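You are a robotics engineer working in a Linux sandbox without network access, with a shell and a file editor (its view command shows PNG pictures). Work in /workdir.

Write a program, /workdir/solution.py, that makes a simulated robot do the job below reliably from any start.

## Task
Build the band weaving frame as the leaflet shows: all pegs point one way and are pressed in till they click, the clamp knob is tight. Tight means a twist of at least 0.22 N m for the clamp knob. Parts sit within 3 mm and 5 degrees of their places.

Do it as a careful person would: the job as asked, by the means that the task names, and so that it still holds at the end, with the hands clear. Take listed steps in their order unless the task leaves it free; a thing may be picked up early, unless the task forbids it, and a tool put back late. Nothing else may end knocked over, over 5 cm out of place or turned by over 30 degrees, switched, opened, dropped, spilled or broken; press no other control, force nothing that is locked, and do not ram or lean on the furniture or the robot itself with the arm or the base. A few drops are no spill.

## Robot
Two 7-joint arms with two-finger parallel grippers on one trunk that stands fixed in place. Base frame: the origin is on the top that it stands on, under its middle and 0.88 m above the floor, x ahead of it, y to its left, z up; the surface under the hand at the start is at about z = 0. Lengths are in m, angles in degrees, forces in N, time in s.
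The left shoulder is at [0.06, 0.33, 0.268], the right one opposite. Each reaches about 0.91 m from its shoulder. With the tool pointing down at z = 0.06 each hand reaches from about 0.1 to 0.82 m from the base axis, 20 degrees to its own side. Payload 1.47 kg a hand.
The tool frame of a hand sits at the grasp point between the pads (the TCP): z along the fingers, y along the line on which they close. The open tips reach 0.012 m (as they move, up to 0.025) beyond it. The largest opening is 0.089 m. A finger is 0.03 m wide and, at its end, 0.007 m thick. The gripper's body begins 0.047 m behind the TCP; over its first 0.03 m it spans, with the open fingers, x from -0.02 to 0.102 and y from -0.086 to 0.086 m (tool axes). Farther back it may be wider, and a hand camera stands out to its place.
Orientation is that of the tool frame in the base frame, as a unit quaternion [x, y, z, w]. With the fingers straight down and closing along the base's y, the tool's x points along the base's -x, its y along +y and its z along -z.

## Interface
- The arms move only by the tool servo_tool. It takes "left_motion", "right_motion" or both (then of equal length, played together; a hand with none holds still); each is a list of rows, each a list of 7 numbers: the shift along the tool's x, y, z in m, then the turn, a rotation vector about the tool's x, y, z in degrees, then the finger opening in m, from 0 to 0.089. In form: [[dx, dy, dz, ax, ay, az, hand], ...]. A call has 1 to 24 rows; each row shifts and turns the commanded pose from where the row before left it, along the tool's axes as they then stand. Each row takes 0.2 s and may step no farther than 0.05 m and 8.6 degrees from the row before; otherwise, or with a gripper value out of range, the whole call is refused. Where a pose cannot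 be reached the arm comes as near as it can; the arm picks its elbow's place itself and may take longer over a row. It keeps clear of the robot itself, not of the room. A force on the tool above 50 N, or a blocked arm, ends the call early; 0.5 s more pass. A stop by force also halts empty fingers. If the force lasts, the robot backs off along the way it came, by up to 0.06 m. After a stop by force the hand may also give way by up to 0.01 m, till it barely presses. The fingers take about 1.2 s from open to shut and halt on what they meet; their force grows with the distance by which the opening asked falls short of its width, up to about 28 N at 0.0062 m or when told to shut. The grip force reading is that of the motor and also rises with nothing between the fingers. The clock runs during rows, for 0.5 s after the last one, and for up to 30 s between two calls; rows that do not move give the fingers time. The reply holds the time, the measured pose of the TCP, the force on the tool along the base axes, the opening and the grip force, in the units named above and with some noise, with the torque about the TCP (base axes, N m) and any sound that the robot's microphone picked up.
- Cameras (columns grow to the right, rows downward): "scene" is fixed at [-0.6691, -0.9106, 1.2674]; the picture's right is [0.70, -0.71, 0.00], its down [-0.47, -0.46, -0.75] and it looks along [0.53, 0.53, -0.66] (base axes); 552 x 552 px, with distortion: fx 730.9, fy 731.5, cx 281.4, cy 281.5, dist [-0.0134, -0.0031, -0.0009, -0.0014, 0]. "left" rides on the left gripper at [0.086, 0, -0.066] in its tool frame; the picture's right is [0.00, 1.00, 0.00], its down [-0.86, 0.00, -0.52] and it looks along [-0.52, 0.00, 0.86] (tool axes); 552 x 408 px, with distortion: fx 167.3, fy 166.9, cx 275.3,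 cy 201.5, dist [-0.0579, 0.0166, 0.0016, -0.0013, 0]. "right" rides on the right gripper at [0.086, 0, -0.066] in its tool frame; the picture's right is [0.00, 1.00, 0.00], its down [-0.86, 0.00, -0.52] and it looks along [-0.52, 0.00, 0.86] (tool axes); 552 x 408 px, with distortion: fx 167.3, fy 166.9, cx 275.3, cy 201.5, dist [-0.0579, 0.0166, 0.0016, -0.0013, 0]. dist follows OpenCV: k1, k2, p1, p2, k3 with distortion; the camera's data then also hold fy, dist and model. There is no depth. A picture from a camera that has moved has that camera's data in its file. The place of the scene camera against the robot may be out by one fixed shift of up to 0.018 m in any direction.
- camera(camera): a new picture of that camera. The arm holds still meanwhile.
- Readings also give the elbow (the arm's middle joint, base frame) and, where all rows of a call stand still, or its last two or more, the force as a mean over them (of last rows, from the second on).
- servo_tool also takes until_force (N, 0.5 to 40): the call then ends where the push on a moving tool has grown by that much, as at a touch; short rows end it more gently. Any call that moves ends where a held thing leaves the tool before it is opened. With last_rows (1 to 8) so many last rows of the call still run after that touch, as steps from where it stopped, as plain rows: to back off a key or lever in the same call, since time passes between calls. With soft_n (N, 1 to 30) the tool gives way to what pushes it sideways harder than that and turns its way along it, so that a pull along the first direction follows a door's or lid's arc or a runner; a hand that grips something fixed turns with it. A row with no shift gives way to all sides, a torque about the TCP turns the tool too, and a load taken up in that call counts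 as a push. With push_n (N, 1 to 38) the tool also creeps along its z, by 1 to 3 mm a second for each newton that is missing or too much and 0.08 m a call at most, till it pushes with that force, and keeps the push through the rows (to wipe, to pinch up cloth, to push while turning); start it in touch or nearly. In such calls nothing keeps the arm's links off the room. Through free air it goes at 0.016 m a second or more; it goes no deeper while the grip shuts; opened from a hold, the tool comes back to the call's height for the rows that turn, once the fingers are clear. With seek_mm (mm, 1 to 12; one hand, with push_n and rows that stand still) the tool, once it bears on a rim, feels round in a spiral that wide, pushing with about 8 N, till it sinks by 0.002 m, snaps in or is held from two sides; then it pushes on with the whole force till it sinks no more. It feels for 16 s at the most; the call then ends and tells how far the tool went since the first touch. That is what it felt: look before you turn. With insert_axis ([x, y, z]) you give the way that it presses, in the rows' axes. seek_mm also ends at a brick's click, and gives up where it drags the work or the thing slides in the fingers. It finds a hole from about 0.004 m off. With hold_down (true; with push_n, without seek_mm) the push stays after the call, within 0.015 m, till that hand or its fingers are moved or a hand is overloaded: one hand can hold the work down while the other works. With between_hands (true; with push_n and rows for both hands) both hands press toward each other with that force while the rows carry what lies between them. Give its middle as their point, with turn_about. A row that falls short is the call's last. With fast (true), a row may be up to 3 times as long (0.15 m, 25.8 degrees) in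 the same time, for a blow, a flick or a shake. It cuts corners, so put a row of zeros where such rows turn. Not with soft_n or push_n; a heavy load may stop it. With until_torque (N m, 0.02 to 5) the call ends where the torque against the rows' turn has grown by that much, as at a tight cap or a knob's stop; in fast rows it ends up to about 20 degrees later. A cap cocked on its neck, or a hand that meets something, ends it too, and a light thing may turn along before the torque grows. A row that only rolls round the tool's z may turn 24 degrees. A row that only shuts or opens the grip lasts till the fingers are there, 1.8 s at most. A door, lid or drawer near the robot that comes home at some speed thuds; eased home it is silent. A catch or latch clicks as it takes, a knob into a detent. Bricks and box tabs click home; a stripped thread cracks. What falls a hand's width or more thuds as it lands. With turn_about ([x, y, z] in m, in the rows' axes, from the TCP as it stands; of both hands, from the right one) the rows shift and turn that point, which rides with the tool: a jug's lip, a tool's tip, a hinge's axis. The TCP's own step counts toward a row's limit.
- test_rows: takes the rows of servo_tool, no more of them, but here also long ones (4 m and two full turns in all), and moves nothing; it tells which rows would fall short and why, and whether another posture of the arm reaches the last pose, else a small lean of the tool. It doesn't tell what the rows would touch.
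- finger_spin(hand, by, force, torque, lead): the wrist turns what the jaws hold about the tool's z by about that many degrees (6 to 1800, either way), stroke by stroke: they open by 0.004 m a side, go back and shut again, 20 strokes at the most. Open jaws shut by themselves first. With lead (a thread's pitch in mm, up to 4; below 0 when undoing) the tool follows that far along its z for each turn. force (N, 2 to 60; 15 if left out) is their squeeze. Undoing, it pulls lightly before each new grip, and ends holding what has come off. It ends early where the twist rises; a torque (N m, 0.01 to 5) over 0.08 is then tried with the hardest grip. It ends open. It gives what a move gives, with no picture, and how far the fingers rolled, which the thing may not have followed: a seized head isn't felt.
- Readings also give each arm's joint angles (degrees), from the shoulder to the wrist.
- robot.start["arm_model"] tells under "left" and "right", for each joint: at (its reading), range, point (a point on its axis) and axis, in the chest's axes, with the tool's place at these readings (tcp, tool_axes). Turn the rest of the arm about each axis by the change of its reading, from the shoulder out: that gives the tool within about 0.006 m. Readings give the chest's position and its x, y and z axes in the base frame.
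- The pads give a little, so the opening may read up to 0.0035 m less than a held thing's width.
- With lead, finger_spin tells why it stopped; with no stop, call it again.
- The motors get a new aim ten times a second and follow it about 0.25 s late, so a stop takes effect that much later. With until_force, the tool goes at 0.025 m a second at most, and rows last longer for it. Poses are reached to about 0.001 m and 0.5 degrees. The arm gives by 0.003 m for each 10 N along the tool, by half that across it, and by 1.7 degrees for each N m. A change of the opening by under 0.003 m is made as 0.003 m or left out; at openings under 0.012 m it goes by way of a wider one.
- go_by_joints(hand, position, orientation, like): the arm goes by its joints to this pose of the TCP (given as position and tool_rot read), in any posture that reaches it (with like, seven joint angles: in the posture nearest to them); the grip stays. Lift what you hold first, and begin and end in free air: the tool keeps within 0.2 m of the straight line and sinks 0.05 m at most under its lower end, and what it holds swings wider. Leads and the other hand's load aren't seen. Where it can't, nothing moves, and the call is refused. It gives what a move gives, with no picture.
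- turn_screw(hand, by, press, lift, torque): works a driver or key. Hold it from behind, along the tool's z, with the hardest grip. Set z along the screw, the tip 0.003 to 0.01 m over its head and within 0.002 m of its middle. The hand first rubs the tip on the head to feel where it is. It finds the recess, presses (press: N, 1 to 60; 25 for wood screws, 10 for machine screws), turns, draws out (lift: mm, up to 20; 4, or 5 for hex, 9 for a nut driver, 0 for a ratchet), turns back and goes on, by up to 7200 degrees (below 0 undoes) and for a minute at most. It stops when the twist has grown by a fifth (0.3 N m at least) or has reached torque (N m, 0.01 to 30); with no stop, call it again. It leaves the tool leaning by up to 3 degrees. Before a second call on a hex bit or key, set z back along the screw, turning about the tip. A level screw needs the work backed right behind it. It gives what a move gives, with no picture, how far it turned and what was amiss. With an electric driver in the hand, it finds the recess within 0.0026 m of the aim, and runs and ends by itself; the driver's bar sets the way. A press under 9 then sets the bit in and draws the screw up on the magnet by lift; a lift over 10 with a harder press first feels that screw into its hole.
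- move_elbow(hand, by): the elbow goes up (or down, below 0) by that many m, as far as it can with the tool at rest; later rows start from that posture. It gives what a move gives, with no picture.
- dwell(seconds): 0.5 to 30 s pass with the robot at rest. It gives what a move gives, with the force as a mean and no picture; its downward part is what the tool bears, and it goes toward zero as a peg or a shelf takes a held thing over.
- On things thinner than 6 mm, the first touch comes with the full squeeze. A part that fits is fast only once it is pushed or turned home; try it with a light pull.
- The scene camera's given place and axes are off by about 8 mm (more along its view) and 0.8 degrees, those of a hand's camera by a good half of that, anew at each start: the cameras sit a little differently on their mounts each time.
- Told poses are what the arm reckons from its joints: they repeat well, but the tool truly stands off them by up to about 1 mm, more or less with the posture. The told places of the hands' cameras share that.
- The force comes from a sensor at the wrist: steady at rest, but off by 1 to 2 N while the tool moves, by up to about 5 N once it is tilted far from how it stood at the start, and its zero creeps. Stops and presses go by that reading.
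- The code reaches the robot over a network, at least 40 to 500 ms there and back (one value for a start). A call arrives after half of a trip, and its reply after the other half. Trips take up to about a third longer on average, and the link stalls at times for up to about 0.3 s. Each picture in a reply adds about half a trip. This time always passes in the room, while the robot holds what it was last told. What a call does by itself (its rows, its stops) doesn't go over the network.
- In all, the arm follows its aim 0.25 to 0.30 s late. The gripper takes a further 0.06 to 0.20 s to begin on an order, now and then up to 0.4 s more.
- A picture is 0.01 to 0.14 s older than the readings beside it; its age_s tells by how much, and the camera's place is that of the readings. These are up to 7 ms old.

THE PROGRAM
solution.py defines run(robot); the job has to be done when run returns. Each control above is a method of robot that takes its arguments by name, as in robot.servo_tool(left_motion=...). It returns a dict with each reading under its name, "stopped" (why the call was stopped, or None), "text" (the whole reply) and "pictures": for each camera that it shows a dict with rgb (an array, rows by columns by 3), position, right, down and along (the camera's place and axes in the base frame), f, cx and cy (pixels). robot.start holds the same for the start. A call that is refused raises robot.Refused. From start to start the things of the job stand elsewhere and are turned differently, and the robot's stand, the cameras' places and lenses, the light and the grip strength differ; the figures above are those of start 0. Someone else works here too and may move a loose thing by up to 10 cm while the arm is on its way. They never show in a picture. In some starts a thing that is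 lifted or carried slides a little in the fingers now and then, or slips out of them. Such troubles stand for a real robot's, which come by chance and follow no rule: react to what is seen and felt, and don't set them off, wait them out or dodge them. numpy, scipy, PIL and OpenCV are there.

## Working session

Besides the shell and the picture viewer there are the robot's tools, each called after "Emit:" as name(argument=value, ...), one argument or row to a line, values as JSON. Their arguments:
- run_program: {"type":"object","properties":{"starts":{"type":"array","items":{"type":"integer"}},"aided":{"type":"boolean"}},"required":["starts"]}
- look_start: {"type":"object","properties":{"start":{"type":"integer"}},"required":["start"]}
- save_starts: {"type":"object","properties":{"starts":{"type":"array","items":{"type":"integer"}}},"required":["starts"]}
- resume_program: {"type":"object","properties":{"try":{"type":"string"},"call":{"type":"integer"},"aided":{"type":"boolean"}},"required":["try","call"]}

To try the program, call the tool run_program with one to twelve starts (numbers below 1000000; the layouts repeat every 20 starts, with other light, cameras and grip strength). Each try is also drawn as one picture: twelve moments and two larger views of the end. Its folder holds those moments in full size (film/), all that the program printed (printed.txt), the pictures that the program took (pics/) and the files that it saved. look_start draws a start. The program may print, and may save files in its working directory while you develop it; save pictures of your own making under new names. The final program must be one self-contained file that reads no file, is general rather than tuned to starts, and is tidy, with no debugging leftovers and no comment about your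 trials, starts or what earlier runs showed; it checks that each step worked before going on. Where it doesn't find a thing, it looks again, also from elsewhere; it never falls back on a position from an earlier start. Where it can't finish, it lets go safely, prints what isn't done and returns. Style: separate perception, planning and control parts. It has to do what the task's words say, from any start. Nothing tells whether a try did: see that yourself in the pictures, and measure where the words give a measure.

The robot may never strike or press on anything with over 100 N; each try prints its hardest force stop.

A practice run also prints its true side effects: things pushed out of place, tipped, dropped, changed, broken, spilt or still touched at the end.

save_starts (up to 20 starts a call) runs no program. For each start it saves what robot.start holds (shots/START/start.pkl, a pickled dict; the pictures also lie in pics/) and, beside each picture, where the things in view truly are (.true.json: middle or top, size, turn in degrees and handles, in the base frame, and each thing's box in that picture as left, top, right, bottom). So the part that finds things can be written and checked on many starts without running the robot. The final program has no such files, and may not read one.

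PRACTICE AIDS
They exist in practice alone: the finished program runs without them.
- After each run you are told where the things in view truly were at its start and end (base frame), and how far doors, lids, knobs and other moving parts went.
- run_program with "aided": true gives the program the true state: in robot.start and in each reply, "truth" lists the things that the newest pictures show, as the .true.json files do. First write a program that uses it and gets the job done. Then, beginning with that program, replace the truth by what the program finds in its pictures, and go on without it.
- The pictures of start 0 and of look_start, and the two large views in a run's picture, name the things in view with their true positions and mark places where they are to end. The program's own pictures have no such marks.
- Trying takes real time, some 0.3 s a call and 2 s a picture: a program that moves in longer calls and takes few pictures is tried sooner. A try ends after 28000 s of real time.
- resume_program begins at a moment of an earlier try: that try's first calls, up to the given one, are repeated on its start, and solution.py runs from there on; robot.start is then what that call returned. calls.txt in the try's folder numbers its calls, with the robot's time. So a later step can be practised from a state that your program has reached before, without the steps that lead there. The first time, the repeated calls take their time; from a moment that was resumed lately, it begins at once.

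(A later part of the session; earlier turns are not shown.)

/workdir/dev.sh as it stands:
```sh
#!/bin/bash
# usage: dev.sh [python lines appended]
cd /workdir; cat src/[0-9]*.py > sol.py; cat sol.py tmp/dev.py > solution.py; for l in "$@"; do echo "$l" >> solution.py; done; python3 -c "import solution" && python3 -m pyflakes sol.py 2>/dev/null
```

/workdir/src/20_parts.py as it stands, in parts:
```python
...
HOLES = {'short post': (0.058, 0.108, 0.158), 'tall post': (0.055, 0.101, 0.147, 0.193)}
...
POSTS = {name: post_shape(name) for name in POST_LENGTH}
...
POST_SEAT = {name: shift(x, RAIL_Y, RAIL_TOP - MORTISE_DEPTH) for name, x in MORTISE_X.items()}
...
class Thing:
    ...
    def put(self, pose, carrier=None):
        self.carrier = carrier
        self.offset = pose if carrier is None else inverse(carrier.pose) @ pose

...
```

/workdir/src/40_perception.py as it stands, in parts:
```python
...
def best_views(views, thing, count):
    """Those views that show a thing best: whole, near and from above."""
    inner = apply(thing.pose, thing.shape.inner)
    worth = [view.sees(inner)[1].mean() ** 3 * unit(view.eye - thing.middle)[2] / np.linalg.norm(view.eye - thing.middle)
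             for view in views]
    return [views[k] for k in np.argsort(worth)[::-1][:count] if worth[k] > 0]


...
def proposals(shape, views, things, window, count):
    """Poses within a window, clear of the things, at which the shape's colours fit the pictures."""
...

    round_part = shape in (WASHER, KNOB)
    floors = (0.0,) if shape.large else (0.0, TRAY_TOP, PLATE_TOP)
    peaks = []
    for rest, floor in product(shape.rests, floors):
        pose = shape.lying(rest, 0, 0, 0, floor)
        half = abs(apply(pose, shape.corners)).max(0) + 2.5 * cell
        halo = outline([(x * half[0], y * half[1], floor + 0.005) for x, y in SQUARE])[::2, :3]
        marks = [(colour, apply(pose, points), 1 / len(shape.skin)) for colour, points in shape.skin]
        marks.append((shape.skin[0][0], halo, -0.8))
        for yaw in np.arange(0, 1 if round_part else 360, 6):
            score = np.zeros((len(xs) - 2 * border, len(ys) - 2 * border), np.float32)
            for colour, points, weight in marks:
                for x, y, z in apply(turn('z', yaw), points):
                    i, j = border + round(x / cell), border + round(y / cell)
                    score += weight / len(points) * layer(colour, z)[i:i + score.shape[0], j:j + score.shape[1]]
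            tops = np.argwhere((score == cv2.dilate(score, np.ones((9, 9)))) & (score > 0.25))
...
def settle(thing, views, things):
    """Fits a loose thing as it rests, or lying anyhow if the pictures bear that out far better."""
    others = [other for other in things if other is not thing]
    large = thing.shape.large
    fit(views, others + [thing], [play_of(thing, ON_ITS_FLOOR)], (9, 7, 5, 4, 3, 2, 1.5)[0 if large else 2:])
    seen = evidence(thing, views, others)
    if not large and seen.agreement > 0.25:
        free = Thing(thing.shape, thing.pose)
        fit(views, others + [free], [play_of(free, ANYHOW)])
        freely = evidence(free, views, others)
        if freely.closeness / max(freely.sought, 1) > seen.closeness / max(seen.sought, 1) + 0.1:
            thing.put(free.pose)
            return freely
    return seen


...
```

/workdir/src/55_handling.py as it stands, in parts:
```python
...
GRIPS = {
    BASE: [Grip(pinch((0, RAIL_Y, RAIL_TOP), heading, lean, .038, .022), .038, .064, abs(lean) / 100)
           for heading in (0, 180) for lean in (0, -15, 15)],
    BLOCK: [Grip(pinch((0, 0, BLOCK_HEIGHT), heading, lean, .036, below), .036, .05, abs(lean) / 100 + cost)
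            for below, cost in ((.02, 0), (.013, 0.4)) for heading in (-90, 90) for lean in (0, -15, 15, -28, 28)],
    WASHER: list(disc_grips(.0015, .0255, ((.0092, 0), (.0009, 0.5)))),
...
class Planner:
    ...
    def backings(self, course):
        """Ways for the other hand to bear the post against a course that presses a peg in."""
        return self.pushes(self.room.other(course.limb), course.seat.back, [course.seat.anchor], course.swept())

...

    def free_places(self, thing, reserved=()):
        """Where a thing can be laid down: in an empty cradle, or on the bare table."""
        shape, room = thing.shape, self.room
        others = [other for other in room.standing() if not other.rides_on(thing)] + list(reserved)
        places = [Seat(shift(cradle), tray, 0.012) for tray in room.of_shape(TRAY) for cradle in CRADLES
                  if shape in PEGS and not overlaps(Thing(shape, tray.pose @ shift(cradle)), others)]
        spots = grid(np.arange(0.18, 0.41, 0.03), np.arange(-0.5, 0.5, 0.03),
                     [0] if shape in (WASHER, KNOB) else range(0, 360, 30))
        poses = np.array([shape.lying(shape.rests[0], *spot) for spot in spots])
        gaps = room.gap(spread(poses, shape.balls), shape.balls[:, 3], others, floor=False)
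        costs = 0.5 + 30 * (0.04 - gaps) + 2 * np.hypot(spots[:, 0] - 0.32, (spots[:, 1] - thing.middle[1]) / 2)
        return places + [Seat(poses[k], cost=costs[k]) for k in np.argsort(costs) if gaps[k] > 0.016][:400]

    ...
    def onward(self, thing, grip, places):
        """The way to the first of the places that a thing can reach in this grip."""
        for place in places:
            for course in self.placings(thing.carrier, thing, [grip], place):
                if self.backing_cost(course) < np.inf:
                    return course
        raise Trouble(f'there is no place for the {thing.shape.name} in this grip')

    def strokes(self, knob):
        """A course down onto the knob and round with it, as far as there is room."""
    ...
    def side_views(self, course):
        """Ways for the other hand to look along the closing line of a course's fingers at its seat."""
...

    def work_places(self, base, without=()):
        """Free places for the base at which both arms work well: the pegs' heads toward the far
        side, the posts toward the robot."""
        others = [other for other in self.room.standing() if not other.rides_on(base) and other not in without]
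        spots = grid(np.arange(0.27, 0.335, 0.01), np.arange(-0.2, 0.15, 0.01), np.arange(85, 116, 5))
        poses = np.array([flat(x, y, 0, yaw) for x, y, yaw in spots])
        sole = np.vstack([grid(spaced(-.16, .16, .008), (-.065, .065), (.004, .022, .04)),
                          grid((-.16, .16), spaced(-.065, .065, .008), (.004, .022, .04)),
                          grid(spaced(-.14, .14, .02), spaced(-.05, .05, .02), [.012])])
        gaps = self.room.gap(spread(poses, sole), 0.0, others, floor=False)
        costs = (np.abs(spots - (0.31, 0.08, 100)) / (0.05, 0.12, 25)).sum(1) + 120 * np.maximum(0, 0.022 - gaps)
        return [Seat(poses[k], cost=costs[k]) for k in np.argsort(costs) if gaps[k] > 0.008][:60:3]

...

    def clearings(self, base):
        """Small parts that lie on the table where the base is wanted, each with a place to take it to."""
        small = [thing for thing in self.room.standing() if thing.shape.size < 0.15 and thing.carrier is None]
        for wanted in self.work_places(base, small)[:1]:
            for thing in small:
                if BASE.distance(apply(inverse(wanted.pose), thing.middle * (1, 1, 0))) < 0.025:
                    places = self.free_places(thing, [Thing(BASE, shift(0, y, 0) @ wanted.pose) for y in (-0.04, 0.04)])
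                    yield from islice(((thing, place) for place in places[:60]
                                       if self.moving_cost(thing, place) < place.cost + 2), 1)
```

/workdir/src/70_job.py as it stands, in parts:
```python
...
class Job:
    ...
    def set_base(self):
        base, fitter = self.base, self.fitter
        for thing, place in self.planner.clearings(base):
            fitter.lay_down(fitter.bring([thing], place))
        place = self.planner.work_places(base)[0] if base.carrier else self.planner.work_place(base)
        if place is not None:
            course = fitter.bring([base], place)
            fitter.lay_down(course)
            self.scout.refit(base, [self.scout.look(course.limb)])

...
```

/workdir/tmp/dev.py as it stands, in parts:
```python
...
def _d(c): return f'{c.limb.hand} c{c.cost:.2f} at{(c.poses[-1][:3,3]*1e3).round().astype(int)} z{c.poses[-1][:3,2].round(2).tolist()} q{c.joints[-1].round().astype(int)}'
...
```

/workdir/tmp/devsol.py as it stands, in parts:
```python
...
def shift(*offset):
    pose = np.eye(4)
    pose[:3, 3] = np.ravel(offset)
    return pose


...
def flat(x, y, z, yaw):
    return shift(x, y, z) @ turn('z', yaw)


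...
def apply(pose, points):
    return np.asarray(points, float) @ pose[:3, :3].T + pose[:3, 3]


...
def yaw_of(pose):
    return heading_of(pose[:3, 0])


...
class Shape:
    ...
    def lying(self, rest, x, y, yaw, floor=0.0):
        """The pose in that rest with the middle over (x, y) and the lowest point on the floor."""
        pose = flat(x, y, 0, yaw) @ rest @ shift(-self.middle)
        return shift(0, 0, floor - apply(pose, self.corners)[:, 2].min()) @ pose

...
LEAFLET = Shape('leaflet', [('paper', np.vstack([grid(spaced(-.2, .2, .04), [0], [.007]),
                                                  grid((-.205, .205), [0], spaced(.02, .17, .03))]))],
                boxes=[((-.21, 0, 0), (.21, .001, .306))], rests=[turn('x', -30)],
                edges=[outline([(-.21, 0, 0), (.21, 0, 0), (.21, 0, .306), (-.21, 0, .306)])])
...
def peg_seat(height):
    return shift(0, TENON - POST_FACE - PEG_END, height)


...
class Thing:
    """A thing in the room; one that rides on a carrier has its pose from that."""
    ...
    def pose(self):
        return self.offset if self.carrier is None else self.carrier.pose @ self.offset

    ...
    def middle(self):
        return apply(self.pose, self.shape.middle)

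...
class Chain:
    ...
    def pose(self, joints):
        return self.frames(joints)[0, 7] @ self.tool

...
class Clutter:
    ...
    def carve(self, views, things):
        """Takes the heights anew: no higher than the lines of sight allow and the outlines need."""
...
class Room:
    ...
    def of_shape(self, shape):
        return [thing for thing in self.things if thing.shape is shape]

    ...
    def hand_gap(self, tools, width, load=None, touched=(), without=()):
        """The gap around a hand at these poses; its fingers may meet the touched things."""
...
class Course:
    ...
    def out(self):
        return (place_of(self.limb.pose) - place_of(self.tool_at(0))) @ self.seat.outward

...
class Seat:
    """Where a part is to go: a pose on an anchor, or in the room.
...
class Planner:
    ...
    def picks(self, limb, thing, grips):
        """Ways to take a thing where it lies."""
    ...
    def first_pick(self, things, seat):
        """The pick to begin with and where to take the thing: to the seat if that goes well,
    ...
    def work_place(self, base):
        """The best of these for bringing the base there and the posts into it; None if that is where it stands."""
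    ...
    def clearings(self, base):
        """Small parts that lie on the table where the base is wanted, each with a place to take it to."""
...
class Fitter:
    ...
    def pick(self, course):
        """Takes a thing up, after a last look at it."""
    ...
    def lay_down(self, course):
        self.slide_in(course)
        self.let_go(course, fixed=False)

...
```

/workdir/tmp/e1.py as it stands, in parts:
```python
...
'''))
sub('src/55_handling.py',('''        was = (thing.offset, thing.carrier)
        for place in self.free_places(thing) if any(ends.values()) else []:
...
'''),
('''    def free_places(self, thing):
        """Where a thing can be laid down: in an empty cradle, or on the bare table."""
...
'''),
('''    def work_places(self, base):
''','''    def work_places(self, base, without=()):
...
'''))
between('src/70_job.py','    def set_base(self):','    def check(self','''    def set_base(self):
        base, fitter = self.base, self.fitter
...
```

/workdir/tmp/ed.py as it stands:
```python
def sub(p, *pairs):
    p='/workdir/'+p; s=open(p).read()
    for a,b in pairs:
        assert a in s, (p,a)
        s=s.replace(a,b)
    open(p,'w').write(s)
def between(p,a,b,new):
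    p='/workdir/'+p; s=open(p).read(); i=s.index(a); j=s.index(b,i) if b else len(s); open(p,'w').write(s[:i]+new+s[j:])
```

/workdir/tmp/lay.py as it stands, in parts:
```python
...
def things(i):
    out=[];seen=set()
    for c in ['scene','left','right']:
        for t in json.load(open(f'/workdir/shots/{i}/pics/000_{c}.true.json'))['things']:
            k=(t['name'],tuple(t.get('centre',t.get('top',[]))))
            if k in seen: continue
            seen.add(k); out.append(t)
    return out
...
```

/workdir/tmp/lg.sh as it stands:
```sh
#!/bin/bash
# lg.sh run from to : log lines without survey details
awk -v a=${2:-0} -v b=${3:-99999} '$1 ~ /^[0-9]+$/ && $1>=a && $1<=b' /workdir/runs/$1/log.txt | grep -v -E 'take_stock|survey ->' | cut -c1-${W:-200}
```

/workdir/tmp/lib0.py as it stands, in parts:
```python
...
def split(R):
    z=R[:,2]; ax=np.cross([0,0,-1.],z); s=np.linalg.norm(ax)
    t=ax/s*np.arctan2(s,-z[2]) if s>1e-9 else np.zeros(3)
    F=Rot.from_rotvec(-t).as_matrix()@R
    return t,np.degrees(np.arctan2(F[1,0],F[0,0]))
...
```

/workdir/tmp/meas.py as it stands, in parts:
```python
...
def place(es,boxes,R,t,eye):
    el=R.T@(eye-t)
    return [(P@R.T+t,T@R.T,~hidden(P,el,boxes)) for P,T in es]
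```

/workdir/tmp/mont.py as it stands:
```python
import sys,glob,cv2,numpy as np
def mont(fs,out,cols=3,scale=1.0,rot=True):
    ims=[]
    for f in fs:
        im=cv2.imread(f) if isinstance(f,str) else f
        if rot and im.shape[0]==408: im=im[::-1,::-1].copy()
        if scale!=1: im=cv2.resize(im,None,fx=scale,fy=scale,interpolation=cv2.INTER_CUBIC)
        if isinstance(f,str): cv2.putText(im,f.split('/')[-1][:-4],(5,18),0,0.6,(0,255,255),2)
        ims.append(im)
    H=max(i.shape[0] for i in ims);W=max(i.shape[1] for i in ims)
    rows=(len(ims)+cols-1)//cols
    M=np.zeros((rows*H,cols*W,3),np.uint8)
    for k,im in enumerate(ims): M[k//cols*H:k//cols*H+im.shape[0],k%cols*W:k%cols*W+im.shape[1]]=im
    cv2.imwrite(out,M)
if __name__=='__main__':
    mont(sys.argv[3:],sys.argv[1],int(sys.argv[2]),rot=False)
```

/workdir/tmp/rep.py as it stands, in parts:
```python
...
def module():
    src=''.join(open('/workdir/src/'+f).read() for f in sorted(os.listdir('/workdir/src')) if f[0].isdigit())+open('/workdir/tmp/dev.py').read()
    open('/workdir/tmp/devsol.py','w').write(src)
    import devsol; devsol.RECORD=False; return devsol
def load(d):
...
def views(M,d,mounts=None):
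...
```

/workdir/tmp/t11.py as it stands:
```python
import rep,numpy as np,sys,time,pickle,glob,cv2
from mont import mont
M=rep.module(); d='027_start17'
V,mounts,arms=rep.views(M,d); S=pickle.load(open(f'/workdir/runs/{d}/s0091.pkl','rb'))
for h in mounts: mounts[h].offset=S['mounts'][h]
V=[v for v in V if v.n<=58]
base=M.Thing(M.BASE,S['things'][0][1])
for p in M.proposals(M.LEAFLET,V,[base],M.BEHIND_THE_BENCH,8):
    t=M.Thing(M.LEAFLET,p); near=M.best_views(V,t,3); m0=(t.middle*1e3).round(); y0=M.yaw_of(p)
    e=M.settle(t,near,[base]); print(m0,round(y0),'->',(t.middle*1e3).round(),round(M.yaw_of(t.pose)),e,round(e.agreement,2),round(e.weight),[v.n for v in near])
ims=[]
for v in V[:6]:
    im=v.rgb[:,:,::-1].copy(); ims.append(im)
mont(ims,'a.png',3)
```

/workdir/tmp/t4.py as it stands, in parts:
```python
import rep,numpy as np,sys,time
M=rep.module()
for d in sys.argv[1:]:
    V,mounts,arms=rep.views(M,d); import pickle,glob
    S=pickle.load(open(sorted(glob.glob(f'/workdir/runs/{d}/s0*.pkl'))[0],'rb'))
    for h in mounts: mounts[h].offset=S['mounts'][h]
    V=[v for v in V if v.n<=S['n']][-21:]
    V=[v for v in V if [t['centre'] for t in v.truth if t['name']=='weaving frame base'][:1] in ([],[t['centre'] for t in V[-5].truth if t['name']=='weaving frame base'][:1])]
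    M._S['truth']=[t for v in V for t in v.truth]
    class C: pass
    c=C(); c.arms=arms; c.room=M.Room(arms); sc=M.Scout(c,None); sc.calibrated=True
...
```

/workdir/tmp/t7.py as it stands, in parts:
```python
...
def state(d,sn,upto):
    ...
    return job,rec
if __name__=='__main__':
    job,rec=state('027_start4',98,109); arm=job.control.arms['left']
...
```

View /workdir/tmp/a.png

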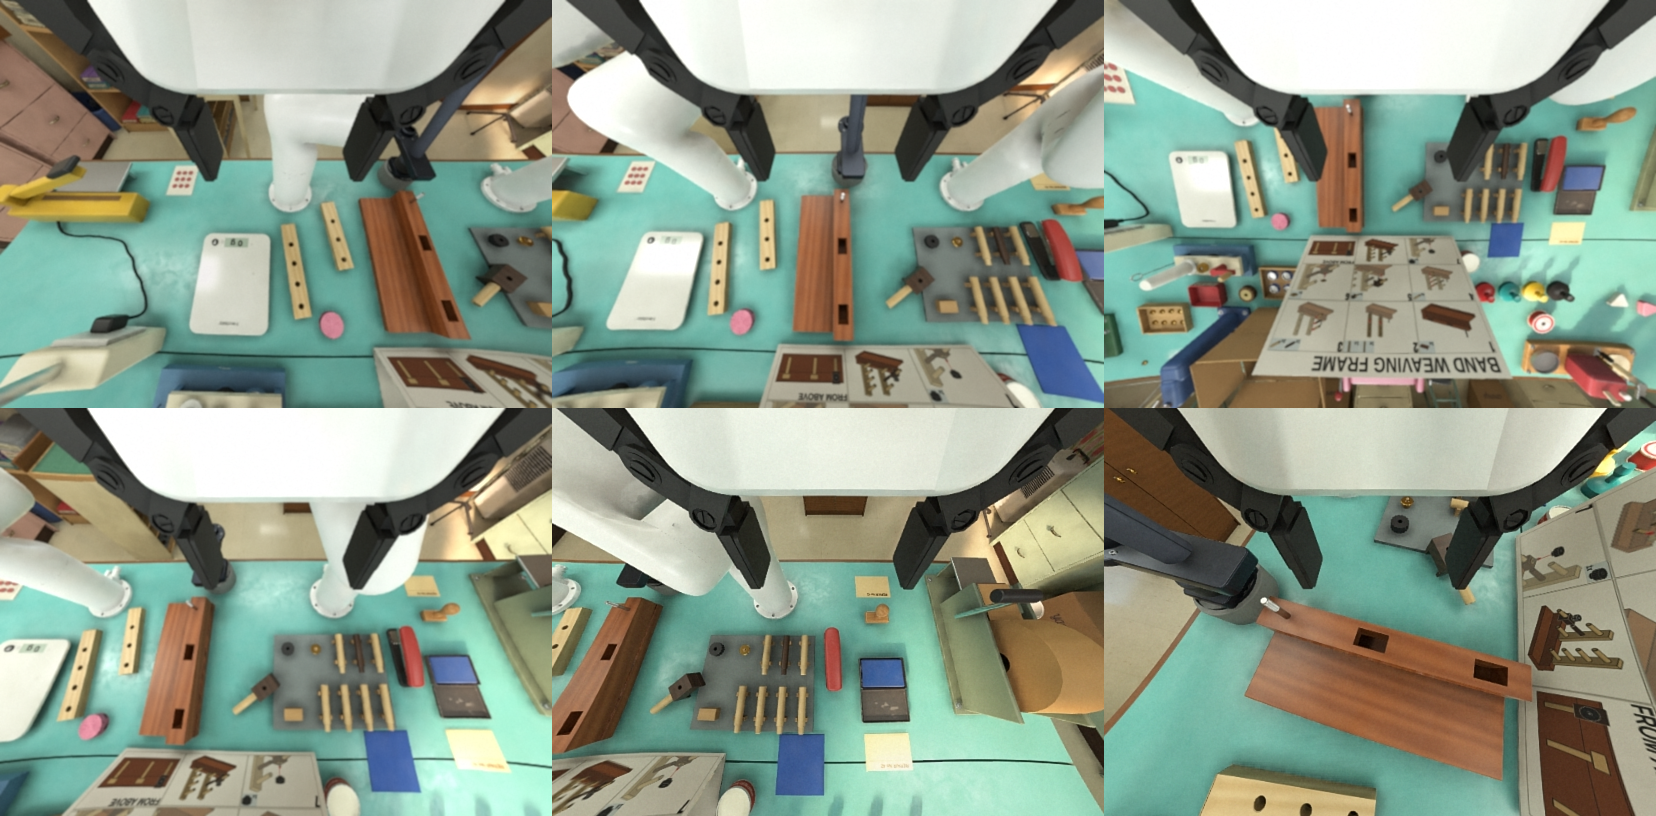

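```bash
cd /workdir/tmp; cat > e2.py <<'EOF'
from ed import *
sub('src/40_perception.py',('''        marks = [(colour, apply(pose, points), 1 / len(shape.skin))''','''        if shape is LEAFLET:
            halo = apply(pose, (shape.edges[:, :3] - shape.middle) * 1.12 + shape.middle)
        marks = [(colour, apply(pose, points), 1 / len(shape.skin))'''))
EOF
python3 e2.py; python3 t11.py; cat > t12.py <<'EOF'
import rep,numpy as np,sys,time,pickle,glob,cv2
M=rep.module()
for d in sorted(glob.glob('/workdir/runs/02[4-7]_*/rec.pkl')):
    d=d.split('/')[-2]; ss=sorted(glob.glob(f'/workdir/runs/{d}/s0*.pkl'))
    if not ss: continue
    V,mounts,arms=rep.views(M,d); S=pickle.load(open(ss[0],'rb'))
    for h in mounts: mounts[h].offset=S['mounts'][h]
    V=[v for v in V if v.n<=S['n']][:13]
    base=M.Thing(M.BASE,S['things'][0][1]); out=[]
    for p in M.proposals(M.LEAFLET,V,[base],M.BEHIND_THE_BENCH,8):
        t=M.Thing(M.LEAFLET,p); near=M.best_views(V,t,3)
        e=M.settle(t,near,[base]); out.append(((t.middle[:2]*1e3).round().astype(int).tolist(),round(M.yaw_of(t.pose)),round(e.agreement,2),round(e.weight)))
    print(d,[(k,o) for k,o in enumerate(out) if o[2]>.45])
    del V
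EOF
python3 t12.py
```

```text
[512.  42. 133.] -90 -> [511.  45. 133.] -90 Evidence(sought=115, found=104, closeness=86.2054714935424, colour=0.9151130318641663) 0.9 53 [14, 16, 12]
[692. 108. 133.] -72 -> [685. 106. 133.] -74 Evidence(sought=67, found=25, closeness=20.061708636878866, colour=0.7182759642601013) 0.34 -19 [14, 30, 49]
[638.   6. 133.] -96 -> [630.  -7. 133.] -95 Evidence(sought=75, found=28, closeness=22.820177147087904, colour=0.7204077839851379) 0.34 -21 [14, 30, 49]
[692. -54. 133.] -78 -> [688. -62. 133.] -79 Evidence(sought=56, found=25, closeness=19.805883043026434, colour=0.8153440356254578) 0.45 -13 [14, 30, 49]
[662. 132. 133.] -102 -> [669. 142. 133.] -102 Evidence(sought=79, found=31, closeness=22.819383382373317, colour=0.6637837290763855) 0.34 -22 [14, 49, 30]
[626.  78. 133.] -84 -> [621.  73. 133.] -86 Evidence(sought=84, found=29, closeness=24.60554722119814, colour=0.7811456322669983) 0.34 -27 [14, 49, 30]
[692. -36. 133.] 72 -> [696. -37. 133.] 69 Evidence(sought=9, found=5, closeness=4.660568749113035, colour=0.7339543700218201) 0.52 0 [14]
[578.  60. 133.] -72 -> [574.  67. 133.] -71 Evidence(sought=88, found=37, closeness=27.880130559990864, colour=0.7609200477600098) 0.4 -25 [14, 16, 12]
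025_start1 [(0, ([512, 49], -90, 0.93, 73)), (7, ([681, -29], 80, 0.6, 0))]
025_start14 [(0, ([511, 143], -90, 0.88, 51))]
025_start18 [(0, ([513, 143], -90, 0.86, 50))]
025_start4 [(0, ([512, 142], -90, 0.77, 49)), (1, ([709, 76], -79, 0.47, -8))]
027_start1 [(0, ([512, 49], -90, 0.92, 71)), (7, ([685, -32], 73, 0.78, 2))]
027_start17 [(0, ([511, 45], -90, 0.9, 53)), (6, ([696, -37], 69, 0.52, 0))]
027_start4 [(0, ([512, 142], -90, 0.79, 49)), (2, ([710, 77], -80, 0.55, -5))]
```

```bash
cd /workdir/tmp; cat > t9.py <<'EOF'
from t7 import *
for d,sn,clear in (('027_start17',91,0),('027_start17',91,1),('027_start1',None,1),('027_start4',None,1)):
    sn=sn or int(sorted(glob.glob(f'/workdir/runs/{d}/s0*.pkl'))[0][-8:-4])
    job,rec=state(d,sn,sn); P=job.planner; room=job.room; del rec
    if '17' in d:
        V,mounts,arms=rep.views(M,d)
        for a,m in job.scout.mounts.items(): mounts[a.hand].offset=m.offset
        room.of_shape(M.LEAFLET)[0].put(M.LEAFLET.lying(M.LEAFLET.rests[0],.511,.045,-90)); room.clutter.carve([v for v in V if v.n<=sn],room.things); del V
    t0=time.time()
    for th,pl in P.clearings(job.base) if clear else []:
        print(th.shape.name,th.middle*1e3,'->',M.apply(pl.pose,th.shape.middle)*1e3,M.yaw_of(pl.pose),time.time()-t0); th.put(pl.pose)
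    w=P.work_place(job.base); print(d,job.base.pose[:2,3]*1e3,M.yaw_of(job.base.pose),'->',w and (w.pose[:2,3]*1e3,M.yaw_of(w.pose),w.cost),time.time()-t0)
    if w: job.base.put(w.pose)
    for n in M.POSTS:
        p=room.of_shape(M.POSTS[n])[0]; s=M.Seat(M.POST_SEAT[n],job.base,.032)
        try: P.first_pick([p],s)
        except M.Trouble as e: print(e)
        p.put(s.pose,job.base)
EOF
python3 t9.py 2>&1 | tail -40
```

```text
027_start17 [244.8 -66.8] -0.24487224734308777 -> (array([300., -60.]), 115.0, np.float64(3.412638344790663)) 3.902013063430786
first_pick -> g8 right c0.82 at[ 198 -213   30] z[-0.42, -0.06, -0.91] q[  31  -11    0  167   12   48 -168]  [0.9s]
first_pick -> g5 left c0.10 at[ 311 -319   29] z[-0.34, -0.05, -0.94] q[63 72  0 36 19 79 66]  [0.7s]
tension block [316.6 125.3  16.9] -> [180. 100.  19.] -149.99999999999997 2.100311279296875
027_start17 [244.8 -66.8] -0.24487224734308777 -> (array([320., -10.]), 95.0, np.float64(2.670140842655493)) 13.091355562210083
first_pick -> g6 left c0.11 at[ 226 -209   30] z[-0.48, -0.07, -0.88] q[64 40 -1 95 33 59 51]  [1.1s]
first_pick -> g6 right c0.10 at[ 315 -318   30] z[-0.48, -0.07, -0.87] q[  4   6   1 147  -2  56  -2]  [1.1s]
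027_start1 [279.6 -24.6] 81.96998400259385 -> (array([310., -20.]), 100.0, np.float64(0.9221841615301457)) 5.037010908126831
first_pick -> g3 left c0.53 at[ 246 -232   31] z[-0.42, -0.05, -0.91] q[  64   44    0   88   27   60 -125]  [1.0s]
first_pick -> g6 right c0.10 at[ 319 -317   31] z[-0.48, -0.08, -0.87] q[  4   7   1 146  -3  56  -2]  [1.1s]
027_start4 [248.2  59.3] 124.16508172613894 -> (array([310.,  70.]), 100.0, np.float64(0.08333333333333255)) 50.2962281703949
first_pick -> g4 left c0.81 at[ 157 -164   31] z[0.59, 0.05, -0.81] q[ 91  29   0 116 -49  51 133]  [1.2s]
no hand can bring the tall post to its place
```

```bash
cd /workdir/tmp; W=170 ./lg.sh 027_start4 | grep -E 'STEP|first_pick|TROUBLE|onward' | head -30; cat > t13.py <<'EOF'
from t7 import *
np.set_printoptions(precision=3)
d='027_start4'; sn=int(sorted(glob.glob(f'/workdir/runs/{d}/s0*.pkl'))[0][-8:-4])
job,rec=state(d,sn,sn); P=job.planner; room=job.room
for t in room.things[:5]: print(t.shape.name,(t.middle*1e3).round(),round(M.yaw_of(t.pose)))
job.base.put(M.flat(.31,.07,0,100))
for n in M.POSTS:
    post=room.of_shape(M.POSTS[n])[0]; seat=M.Seat(M.POST_SEAT[n],job.base,.032)
    ends=P.ends(post,seat); G=M.GRIPS[post.shape]
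    for l,cs in ends.items():
        print(n,l.hand,'ends',[(G.index(c.grip),round(float(c.cost),2)) for c in cs if G.index(c.grip)<13])
        print(n,l.hand,'picks',[(G.index(c.grip),round(float(c.cost),2)) for c in P.picks(l,post,G)])
    for k,g in enumerate(G[:13]):
        tool=post.pose@g.pose
        print('  ',k,tool[:3,3].round(3),tool[:3,2].round(2),'gap',room.hand_gap(tool[None],g.opening,touched=[post]).round(4),room.hand_gap(tool[None],g.opening,touched=room.things,without=room.things).round(4))
    post.put(seat.pose,job.base)
EOF
python3 t13.py
```

```text
  78    127 === STEP setting the base before the robot
  78    127 first_pick -> g0 right c0.00 at[214  36  63] z[-0.0, -0.0, -1.0] q[ 67   4   0 144   0  33 -57]  [0.5s]
  87    162 onward -> right c0.08 at[268  64  63] z[0.0, 0.0, -1.0] q[ 62  11   0 134   0  35 -38] [0.0s]
  98    177 === STEP the short post
  98    177 first_pick -> g4 left c0.54 at[ 157 -164   31] z[0.59, 0.05, -0.81] q[ 91  29   0 116 -49  51 133]  [1.4s]
 110    202 TROUBLE the left arm is refused its way
 159    278 === STEP the short post
 159    278 first_pick -> g4 left c0.54 at[ 158 -164   32] z[0.59, 0.05, -0.81] q[ 91  29   0 116 -49  51 133]  [1.2s]
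 176    316 onward -> left c0.01 at[291  45 161] z[-0.8, -0.14, -0.59] q[ 29  17   1 115  31  94  29] [0.1s]
 176    316 TROUBLE the left arm finds no clear way
 210    368 === STEP the short post
 210    368 onward -> left c0.01 at[292  45 161] z[-0.8, -0.14, -0.59] q[ 29  17   1 115  31  94  29] [0.0s]
 333    530 === STEP the tall post
 333    530 first_pick -> g3 left c0.11 at[ 293 -239   31] z[-0.42, 0.05, -0.91] q[  60   54    0   68   21   74 -135]  [1.0s]
 343    550 onward -> left c0.01 at[267 179 179] z[-0.89, -0.16, -0.42] q[ 14  12   0 124  22 106  17] [0.0s]
 358    574 === STEP peg 1 of the short post
 358    574 first_pick -> g1 left c0.10 at[272 518  37] z[-0.0, -0.0, -1.0] q[-43 -11   2 167   1  24 143]  [6.2s]
 367    597 TROUBLE the fingers shut to 26 mm, which is not the warp peg
 406    662 === STEP peg 1 of the short post
 406    662 first_pick -> g1 left c0.10 at[272 518  37] z[-0.0, -0.0, -1.0] q[-43 -11   2 167   1  24 142]  [5.7s]
 416    690 TROUBLE the fingers shut to 26 mm, which is not the warp peg
 457    755 === STEP peg 1 of the short post
 457    755 first_pick -> g1 left c0.10 at[272 519  37] z[-0.0, -0.0, -1.0] q[-43 -11   2 167   1  24 142]  [5.5s]
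 468    783 TROUBLE the fingers shut to 26 mm, which is not the warp peg
 507    842 === STEP peg 1 of the short post
 507    842 first_pick -> g1 left c0.10 at[272 519  37] z[-0.0, -0.0, -1.0] q[-43 -10   2 167   1  24 142]  [5.2s]
 517    869 TROUBLE the fingers shut to 26 mm, which is not the warp peg
 558    929 === STEP peg 1 of the short post
 558    929 first_pick -> g1 left c0.10 at[271 520  37] z[-0.0, -0.0, -1.0] q[-43 -10   2 167   1  24 142]  [4.8s]
 568    956 TROUBLE the fingers shut to 26 mm, which is not the warp peg
base [248.  59.  53.] 124
leaflet [513. 143. 132.] -90
tray [265. 400.  13.] -86
tall post [ 249. -240.    6.] 82
short post [ 198. -161.   11.] 95
short post left ends [(2, 0.01), (1, 0.01), (0, 0.01), (4, 0.01), (6, 0.08), (3, 0.61)]
short post left picks [(10, 0.3), (7, 0.3), (9, 0.31), (11, 0.31), (4, 0.81)]
short post right ends [(2, 0.0), (1, 0.01), (0, 0.01), (4, 0.01), (6, 0.07), (3, 0.61)]
short post right picks [(9, 0.3), (11, 0.55), (7, 1.1), (10, 1.1), (8, 1.63), (5, 1.66), (12, 2.23)]
   0 [ 0.132 -0.166  0.031] [ 0.71  0.06 -0.71] gap [0.006] [0.006]
   1 [ 0.129 -0.167  0.029] [ 0.82  0.07 -0.57] gap [0.006] [0.006]
   2 [ 0.127 -0.167  0.027] [ 0.88  0.07 -0.47] gap [0.005] [0.005]
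   3 [ 0.161 -0.164  0.031] [ 0.42  0.03 -0.91] gap [0.006] [0.006]
   4 [ 0.157 -0.164  0.031] [ 0.59  0.05 -0.81] gap [0.006] [0.006]
   5 [ 0.163 -0.164  0.031] [ 0.34  0.03 -0.94] gap [0.006] [0.006]
   6 [ 0.16  -0.164  0.031] [ 0.48  0.04 -0.87] gap [0.006] [0.006]
   7 [ 0.198 -0.161  0.027] [ 0. -0. -1.] gap [0.005] [0.005]
   8 [ 0.188 -0.162  0.031] [ 0.42  0.03 -0.91] gap [0.006] [0.006]
   9 [ 0.209 -0.16   0.031] [-0.42 -0.04 -0.91] gap [0.006] [0.006]
   10 [ 0.198 -0.161  0.027] [ 0. -0. -1.] gap [0.005] [0.005]
   11 [ 0.209 -0.16   0.031] [-0.42 -0.04 -0.91] gap [0.006] [0.006]
   12 [ 0.188 -0.162  0.031] [ 0.42  0.03 -0.91] gap [0.006] [0.006]
tall post left ends [(2, 0.0), (1, 0.0), (0, 0.0), (4, 0.01), (3, 0.01), (8, 0.05), (6, 0.28), (12, 0.43), (5, 0.44)]
tall post left picks []
tall post right ends [(2, 0.01), (1, 0.01), (0, 0.01), (4, 0.02), (6, 0.02), (3, 0.03), (8, 0.21), (12, 0.23)]
tall post right picks []
   0 [ 0.331 -0.268  0.003] [-0.63  0.77  0.13] gap [-0.08] [-0.08]
   1 [ 0.334 -0.267  0.003] [-0.75  0.65  0.11] gap [-0.077] [-0.077]
   2 [ 0.335 -0.266  0.003] [-0.83  0.56  0.09] gap [-0.075] [-0.075]
   3 [ 0.289 -0.264  0.002] [-0.32  0.93  0.18] gap [-0.087] [-0.087]
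   4 [ 0.293 -0.265  0.002] [-0.5   0.85  0.16] gap [-0.084] [-0.084]
   5 [ 0.287 -0.264  0.002] [-0.24  0.95  0.18] gap [-0.088] [-0.088]
   6 [ 0.29  -0.265  0.002] [-0.39  0.91  0.17] gap [-0.086] [-0.086]
   7 [ 0.247 -0.256  0.003] [0.11 0.97 0.2 ] gap [-0.09] [-0.09]
   8 [ 0.257 -0.261  0.002] [-0.32  0.93  0.18] gap [-0.087] [-0.087]
   9 [ 0.236 -0.258  0.002] [0.52 0.84 0.18] gap [-0.088] [-0.088]
   10 [ 0.247 -0.256  0.003] [0.11 0.97 0.2 ] gap [-0.09] [-0.09]
   11 [ 0.236 -0.258  0.002] [0.52 0.84 0.18] gap [-0.088] [-0.088]
   12 [ 0.257 -0.261  0.002] [-0.32  0.93  0.18] gap [-0.087] [-0.087]
```

```bash
cd /workdir/tmp; grep -A16 'survey ->' ../runs/027_start4/log.txt | grep -E 'post' | head; python3 t4.py 027_start4 | head -8; diff <(sed -n '/^def settle/,/^def search/p' ../runs/027_start4/solution.py) <(sed -n '/^def settle/,/^def search/p' ../src/40_perception.py)
```

```text
                tall post err[-0.3 -6.7 -4.1] yaw 81.7/-96.0 tilt 0
                short post err[-0.5 -1.   0.8] yaw 94.7/95.0 tilt 0
                short post err[ 0.4 -0.8  1.2] yaw 94.8/95.0 tilt 0
                tall post err[ 1.6 -1.3  0.2] yaw -96.5/-96.0 tilt 0 [13.7s]
 159    278 === STEP the short post
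                short post err[ 0.2 -0.3  1.5] yaw 151.8/152.0 tilt 36
                tall post err[ 1.7 -1.4  0.5] yaw -96.5/-96.0 tilt 0 [8.4s]
 210    368 === STEP the short post
                short post err[-0.4 -0.1  1.2] yaw 99.7/100.0 tilt 90
                tall post err[-0.4  0.2  0.4] yaw 99.9/100.0 tilt 90 [10.6s]
027_start4 17 [] 15
   base err[-0.9 -0.7 -0.1] yaw 124.2/124.0 tilt 0 0.84 w184 []
   leaflet@[512 142 133] 0.79 w49 []
   tray err[-0.2 -1.5  0.3] yaw -86.2/-86.0 tilt 0 0.96 w89 []
   tall post err[ 1.4 -1.4  0.3] yaw -96.5/-96.0 tilt 0 0.92 w131 [131, 112, 112]
   short post err[ 0.2 -0.9  1. ] yaw 94.8/95.0 tilt 0 0.92 w122 [122, 100, 100]
   tension block err[ 0.1 -0.   0.5] yaw -86.3/-86.0 tilt 0 0.99 w203 []
   dark peg err[-0.5  0.5  0.8] yaw -86.2/-86.0 tilt 90 0.94 w125 [125, 81]
```

```bash
cd /workdir/tmp; cat > e3.py <<'EOF'
from ed import *
between('src/55_handling.py','\n    def clearings(self, base):',None,'')
sub('src/55_handling.py',('def free_places(self, thing, reserved=()):','def free_places(self, thing):'),(' + list(reserved)',''),
 ('def work_places(self, base, without=()):','def work_places(self, base):'),(' and other not in without]',']'))
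sub('src/70_job.py',('''        for thing, place in self.planner.clearings(base):
            fitter.lay_down(fitter.bring([thing], place))
''',''))
sub('src/40_perception.py',('''        if freely.closeness / max(freely.sought, 1) > seen.closeness / max(seen.sought, 1) + 0.1:
''','''        if (freely.closeness / max(freely.sought, 1) > seen.closeness / max(seen.sought, 1) + 0.1
                and apply(free.pose, thing.shape.edges[:, :3])[:, 2].min() > -0.004):
'''))
EOF
python3 e3.py; tail -22 ../src/55_handling.py; cat > t14.py <<'EOF'
"""offline plan of the whole job from the first state of a run"""
from t7 import *
def plan_all(job):
    P=job.planner; room=job.room; by=room.of_shape
    def bring(ths,seat):
        th=ths[0]
        for k in range(3):
            try: pick,place=P.first_pick(ths,seat)
            except M.Trouble as e: print('  TROUBLE',e); break
            th=pick.thing; th.put(th.pose,pick.limb); pl=P.onward(th,pick.grip,[place])
            if place is seat:
                if seat.needs_backing: b=P.backings(pl); print('      back',len(b),M._d(b[0]))
                P.side_views(pl); break
            th.put(place.pose); ths=[th]
        th.put(seat.pose,seat.anchor)
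    base=job.base; w=P.work_place(base); print('base',base.pose[:2,3]*1e3,M.yaw_of(base.pose),'->',w and (w.pose[:2,3]*1e3,M.yaw_of(w.pose),w.cost))
    if w: base.put(w.pose)
    for n,s in M.POSTS.items(): print(n); bring(by(s),M.Seat(M.POST_SEAT[n],base,.032))
    for n,s in M.POSTS.items():
        for k,h in enumerate(M.HOLES[n]):
            print(n,k); bring([t for t in by(M.DARK_PEG if (n,k)==('short post',1) else M.WARP_PEG) if t.carrier is None],M.Seat(M.peg_seat(h),by(s)[0],.014,.003,(0,-1,0)))
    print('block'); bring(by(M.BLOCK),M.Seat(M.BLOCK_SEAT,base,.0445))
    print('washer'); bring(by(M.WASHER),M.Seat(M.WASHER_SEAT,base,.0205,.0095))
    print('knob'); bring(by(M.KNOB),M.Seat(M.shift(0,0,.0065)@M.KNOB_SEAT,base,.011))
    P.strokes(by(M.KNOB)[0])
if __name__=='__main__':
  for d in sys.argv[1:]:
    sn=int(sorted(glob.glob(f'/workdir/runs/{d}/s0*.pkl'))[0][-8:-4])
    job,rec=state(d,sn,sn); room=job.room; del rec; print('=====',d)
    if d=='027_start17':
        V,mounts,arms=rep.views(M,d)
        for a,m in job.scout.mounts.items(): mounts[a.hand].offset=m.offset
        room.of_shape(M.LEAFLET)[0].put(M.LEAFLET.lying(M.LEAFLET.rests[0],.511,.045,-90)); room.clutter.carve([v for v in V if v.n<=sn],room.things); del V
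    plan_all(job)
EOF
time python3 t14.py 027_start17 2>&1 | cut -c1-150
```

```text
                          grid(spaced(-.14, .14, .02), spaced(-.05, .05, .02), [.012])])
        gaps = self.room.gap(spread(poses, sole), 0.0, others, floor=False)
        costs = (np.abs(spots - (0.31, 0.08, 100)) / (0.05, 0.12, 25)).sum(1) + 120 * np.maximum(0, 0.022 - gaps)
        return [Seat(poses[k], cost=costs[k]) for k in np.argsort(costs) if gaps[k] > 0.008][:60:3]

    def work_place(self, base):
        """The best of these for bringing the base there and the posts into it; None if that is where it stands."""
        short, tall = (self.room.of_shape(shape)[0] for shape in POSTS.values())
        seats = [Seat(seat, base, MORTISE_DEPTH) for seat in POST_SEAT.values()]
        best, least = None, np.inf
        for place in self.work_places(base):
            if place.cost + 1.2 > least:
                break
            there = gap_between(place.pose, base.pose) < 0.012 and angle_between(place.pose, base.pose) < 5
            cost = place.cost - 0.3 if there else self.moving_cost(base, place)
            with base.supposed_at(base.pose if there else place.pose):
                cost += min(3.5, self.moving_cost(short, seats[0]))
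                with short.supposed_at(seats[0].pose):
                    cost += min(3.5, self.moving_cost(tall, seats[1]))
            if cost < least:
                best, least = None if there else place, cost
        return best
===== 027_start17
base [244.8 -66.8] -0.24487224734308777 -> (array([300., -60.]), 115.0, np.float64(3.412638344790663))
short post
first_pick -> g8 right c0.82 at[ 198 -213   30] z[-0.42, -0.06, -0.91] q[  31  -11    0  167   12   48 -168]  [0.7s]
onward -> right c0.46 at[289 -87 130] z[-0.82, -0.38, -0.42] q[ 38  35   0  98  12 111  10] [0.0s]
side_views -> 26 left c1.86 at[221   2 172] z[0.66, -0.38, -0.64] q[ 70 -31   5 166 -83  31 -65] [1.4s]
tall post
first_pick -> g5 left c0.10 at[ 311 -319   29] z[-0.34, -0.05, -0.94] q[63 72  0 36 19 79 66]  [0.7s]
onward -> left c0.03 at[231  35 178] z[-0.85, -0.4, -0.34] q[  27   12    0  129   48   96 -151] [0.0s]
side_views -> 17 right c2.27 at[ 194 -152  196] z[-0.38, 0.66, -0.64] q[  7 -44  -2 167  43  85  50] [1.4s]
short post 0
first_pick -> g4 right c0.26 at[330 329  38] z[0.21, -0.0, -0.98] q[  71   60    0   58  -13   59 -103]  [4.1s]
onward -> right c0.00 at[321 -72 101] z[-0.19, -0.09, -0.98] q[ 42   0   0 138   5  53  15] [0.7s]
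      back 9 left c0.59 at[ 239 -111  100] z[0.45, 0.21, -0.87] q[ 79  17   0 119 -35  57 -52]
side_views -> 12 left c2.24 at[257  78 210] z[0.0, -0.77, -0.64] q[ 28 -49   2 172  65  49  78] [0.9s]
short post 1
first_pick -> g18 left c1.47 at[221 382  41] z[-0.0, -0.41, -0.91] q[-38 -26   0 177  26  48 -59]  [2.5s]
onward -> left c0.00 at[312 -76 156] z[-0.0, 0.0, -1.0] q[ 58   6   0 122   0  52 -97] [0.8s]
      back 8 right c1.46 at[188 -81 124] z[-0.41, 0.88, -0.26] q[ 12  -4   0 167  73  79  17]
side_views -> 32 right c1.83 at[ 286 -221  236] z[-0.66, 0.38, -0.64] q[  1  -9   0 132  24 102  26] [1.4s]
short post 2
first_pick -> g2 right c0.20 at[336 283  35] z[-0.0, -0.0, -1.0] q[  66   53    0   70    0   57 -114]  [7.1s]
onward -> right c0.00 at[317 -74 198] z[0.0, -0.0, -1.0] q[ 43 -19   2 141   1  58  19] [0.9s]
      back 21 left c0.54 at[ 234 -104  194] z[0.7, -0.06, -0.71] q[ 85  -1   0 133 -57  56 -63]
side_views -> 32 left c2.05 at[256   9 286] z[0.38, -0.66, -0.64] q[ 50 -52  16 170  39  13 152] [1.3s]
tall post 0
first_pick -> g0 right c0.70 at[290 372  36] z[0.0, 0.21, -0.98] q[  71   60    0   60    5   49 -112]  [2.7s]
onward -> right c0.00 at[301  67  96] z[0.0, -0.0, -1.0] q[ 59  10   0 128   0  42  34] [0.4s]
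      back 3 left c0.95 at[184   4  91] z[0.41, 0.58, -0.71] q[ 86  17   0 124 -27  78 -24]
side_views -> 25 left c3.08 at[285 197 207] z[0.0, -0.77, -0.64] q[ -9 -44  -2 167  50  76  59] [1.2s]
tall post 1
first_pick -> g4 left c0.95 at[330 421  38] z[0.21, -0.0, -0.98] q[-18 -14   3 174  26   9 140]  [2.3s]
onward -> left c0.00 at[264  50 144] z[-0.19, -0.09, -0.98] q[ 47 -14   0 146  15  52  63] [0.5s]
      back 10 right c0.83 at[179  10 138] z[0.5, 0.71, -0.5] q[  64  -26   14  170 -142   25 -109]
side_views -> 25 right c2.28 at[218 -75 280] z[-0.66, 0.38, -0.64] q[ 25 -19   0 136  40  96  48] [1.4s]
tall post 2
first_pick -> g18 left c1.87 at[222 414  41] z[0.0, 0.41, -0.91] q[  23    2    1  167  132  -30 -111]  [3.6s]
onward -> left c0.00 at[255  46 195] z[-0.0, 0.0, -1.0] q[  55  -22    0  145    0   58 -100] [0.5s]
      back 4 right c1.70 at[183   3 177] z[0.5, 0.71, -0.5] q[  61  -37   11  169 -138   14  -28]
side_views -> 32 right c1.84 at[229 -99 275] z[-0.66, 0.38, -0.64] q[ 21 -19   0 136  37  98  44] [1.6s]
tall post 3
first_pick -> g11 right c0.90 at[222 329  38] z[-0.21, 0.0, -0.98] q[73 59  0 59 13 66 68]  [20.0s]
onward -> right c0.00 at[255  46 236] z[0.19, 0.09, -0.98] q[  66  -16    0  135  -10   52 -133] [0.6s]
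      back 1 left c1.40 at[183   3 223] z[0.5, 0.71, -0.5] q[ 91  15   0 109 -30 108 151]
side_views -> 25 left c2.47 at[186 159 365] z[0.21, -0.37, -0.91] q[  90  -80  -13  149  -23   87 -158] [1.9s]
block
first_pick -> g0 left c0.27 at[299 149  43] z[-0.06, 0.08, -1.0] q[ 37  -6   1 159  -3  33 -13]  [0.8s]
onward -> left c0.00 at[ 315 -191   90] z[0.0, -0.0, -1.0] q[ 64  30   0 100   0  50  89] [0.0s]
side_views -> 26 right c2.66 at[ 404 -238  217] z[-0.66, 0.38, -0.64] q[ -1  14   0 108  22 104  25] [1.8s]
washer
first_pick -> g2 left c0.17 at[214 268  38] z[-0.37, 0.21, -0.91] q[ 24 -15   1 168  -3  52  -3]  [2.6s]
onward -> left c0.00 at[ 317 -195  116] z[-0.18, 0.38, -0.91] q[64 55  0 52  0 99 -1] [0.1s]
side_views -> 23 right c2.21 at[ 203 -205  217] z[0.66, -0.38, -0.64] q[ 94 -48   2 165 -37  95 -47] [1.7s]
knob
first_pick -> g1 left c0.10 at[213 199  38] z[-0.22, 0.13, -0.97] q[ 38 -17   1 170   4  43   6]  [2.7s]
onward -> left c0.00 at[ 316 -193  124] z[-0.11, 0.23, -0.97] q[64 40  0 75  0 80 -1] [0.1s]
side_views -> 20 right c2.24 at[ 203 -205  217] z[0.66, -0.38, -0.64] q[ 94 -48   2 165 -37  95 -47] [2.0s]
strokes -> 240 left c0.16 at[ 315 -191  121] z[0.0, -0.0, -1.0] q[  64   27    0   98    0   54 -121] [0.6s]
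real	1m40.907s
user	1m39.493s
sys	0m1.368s
```

```bash
cd /workdir; ./dev.sh "TRIES=2" "VERBOSE=True"
```

```text
(no output)
```

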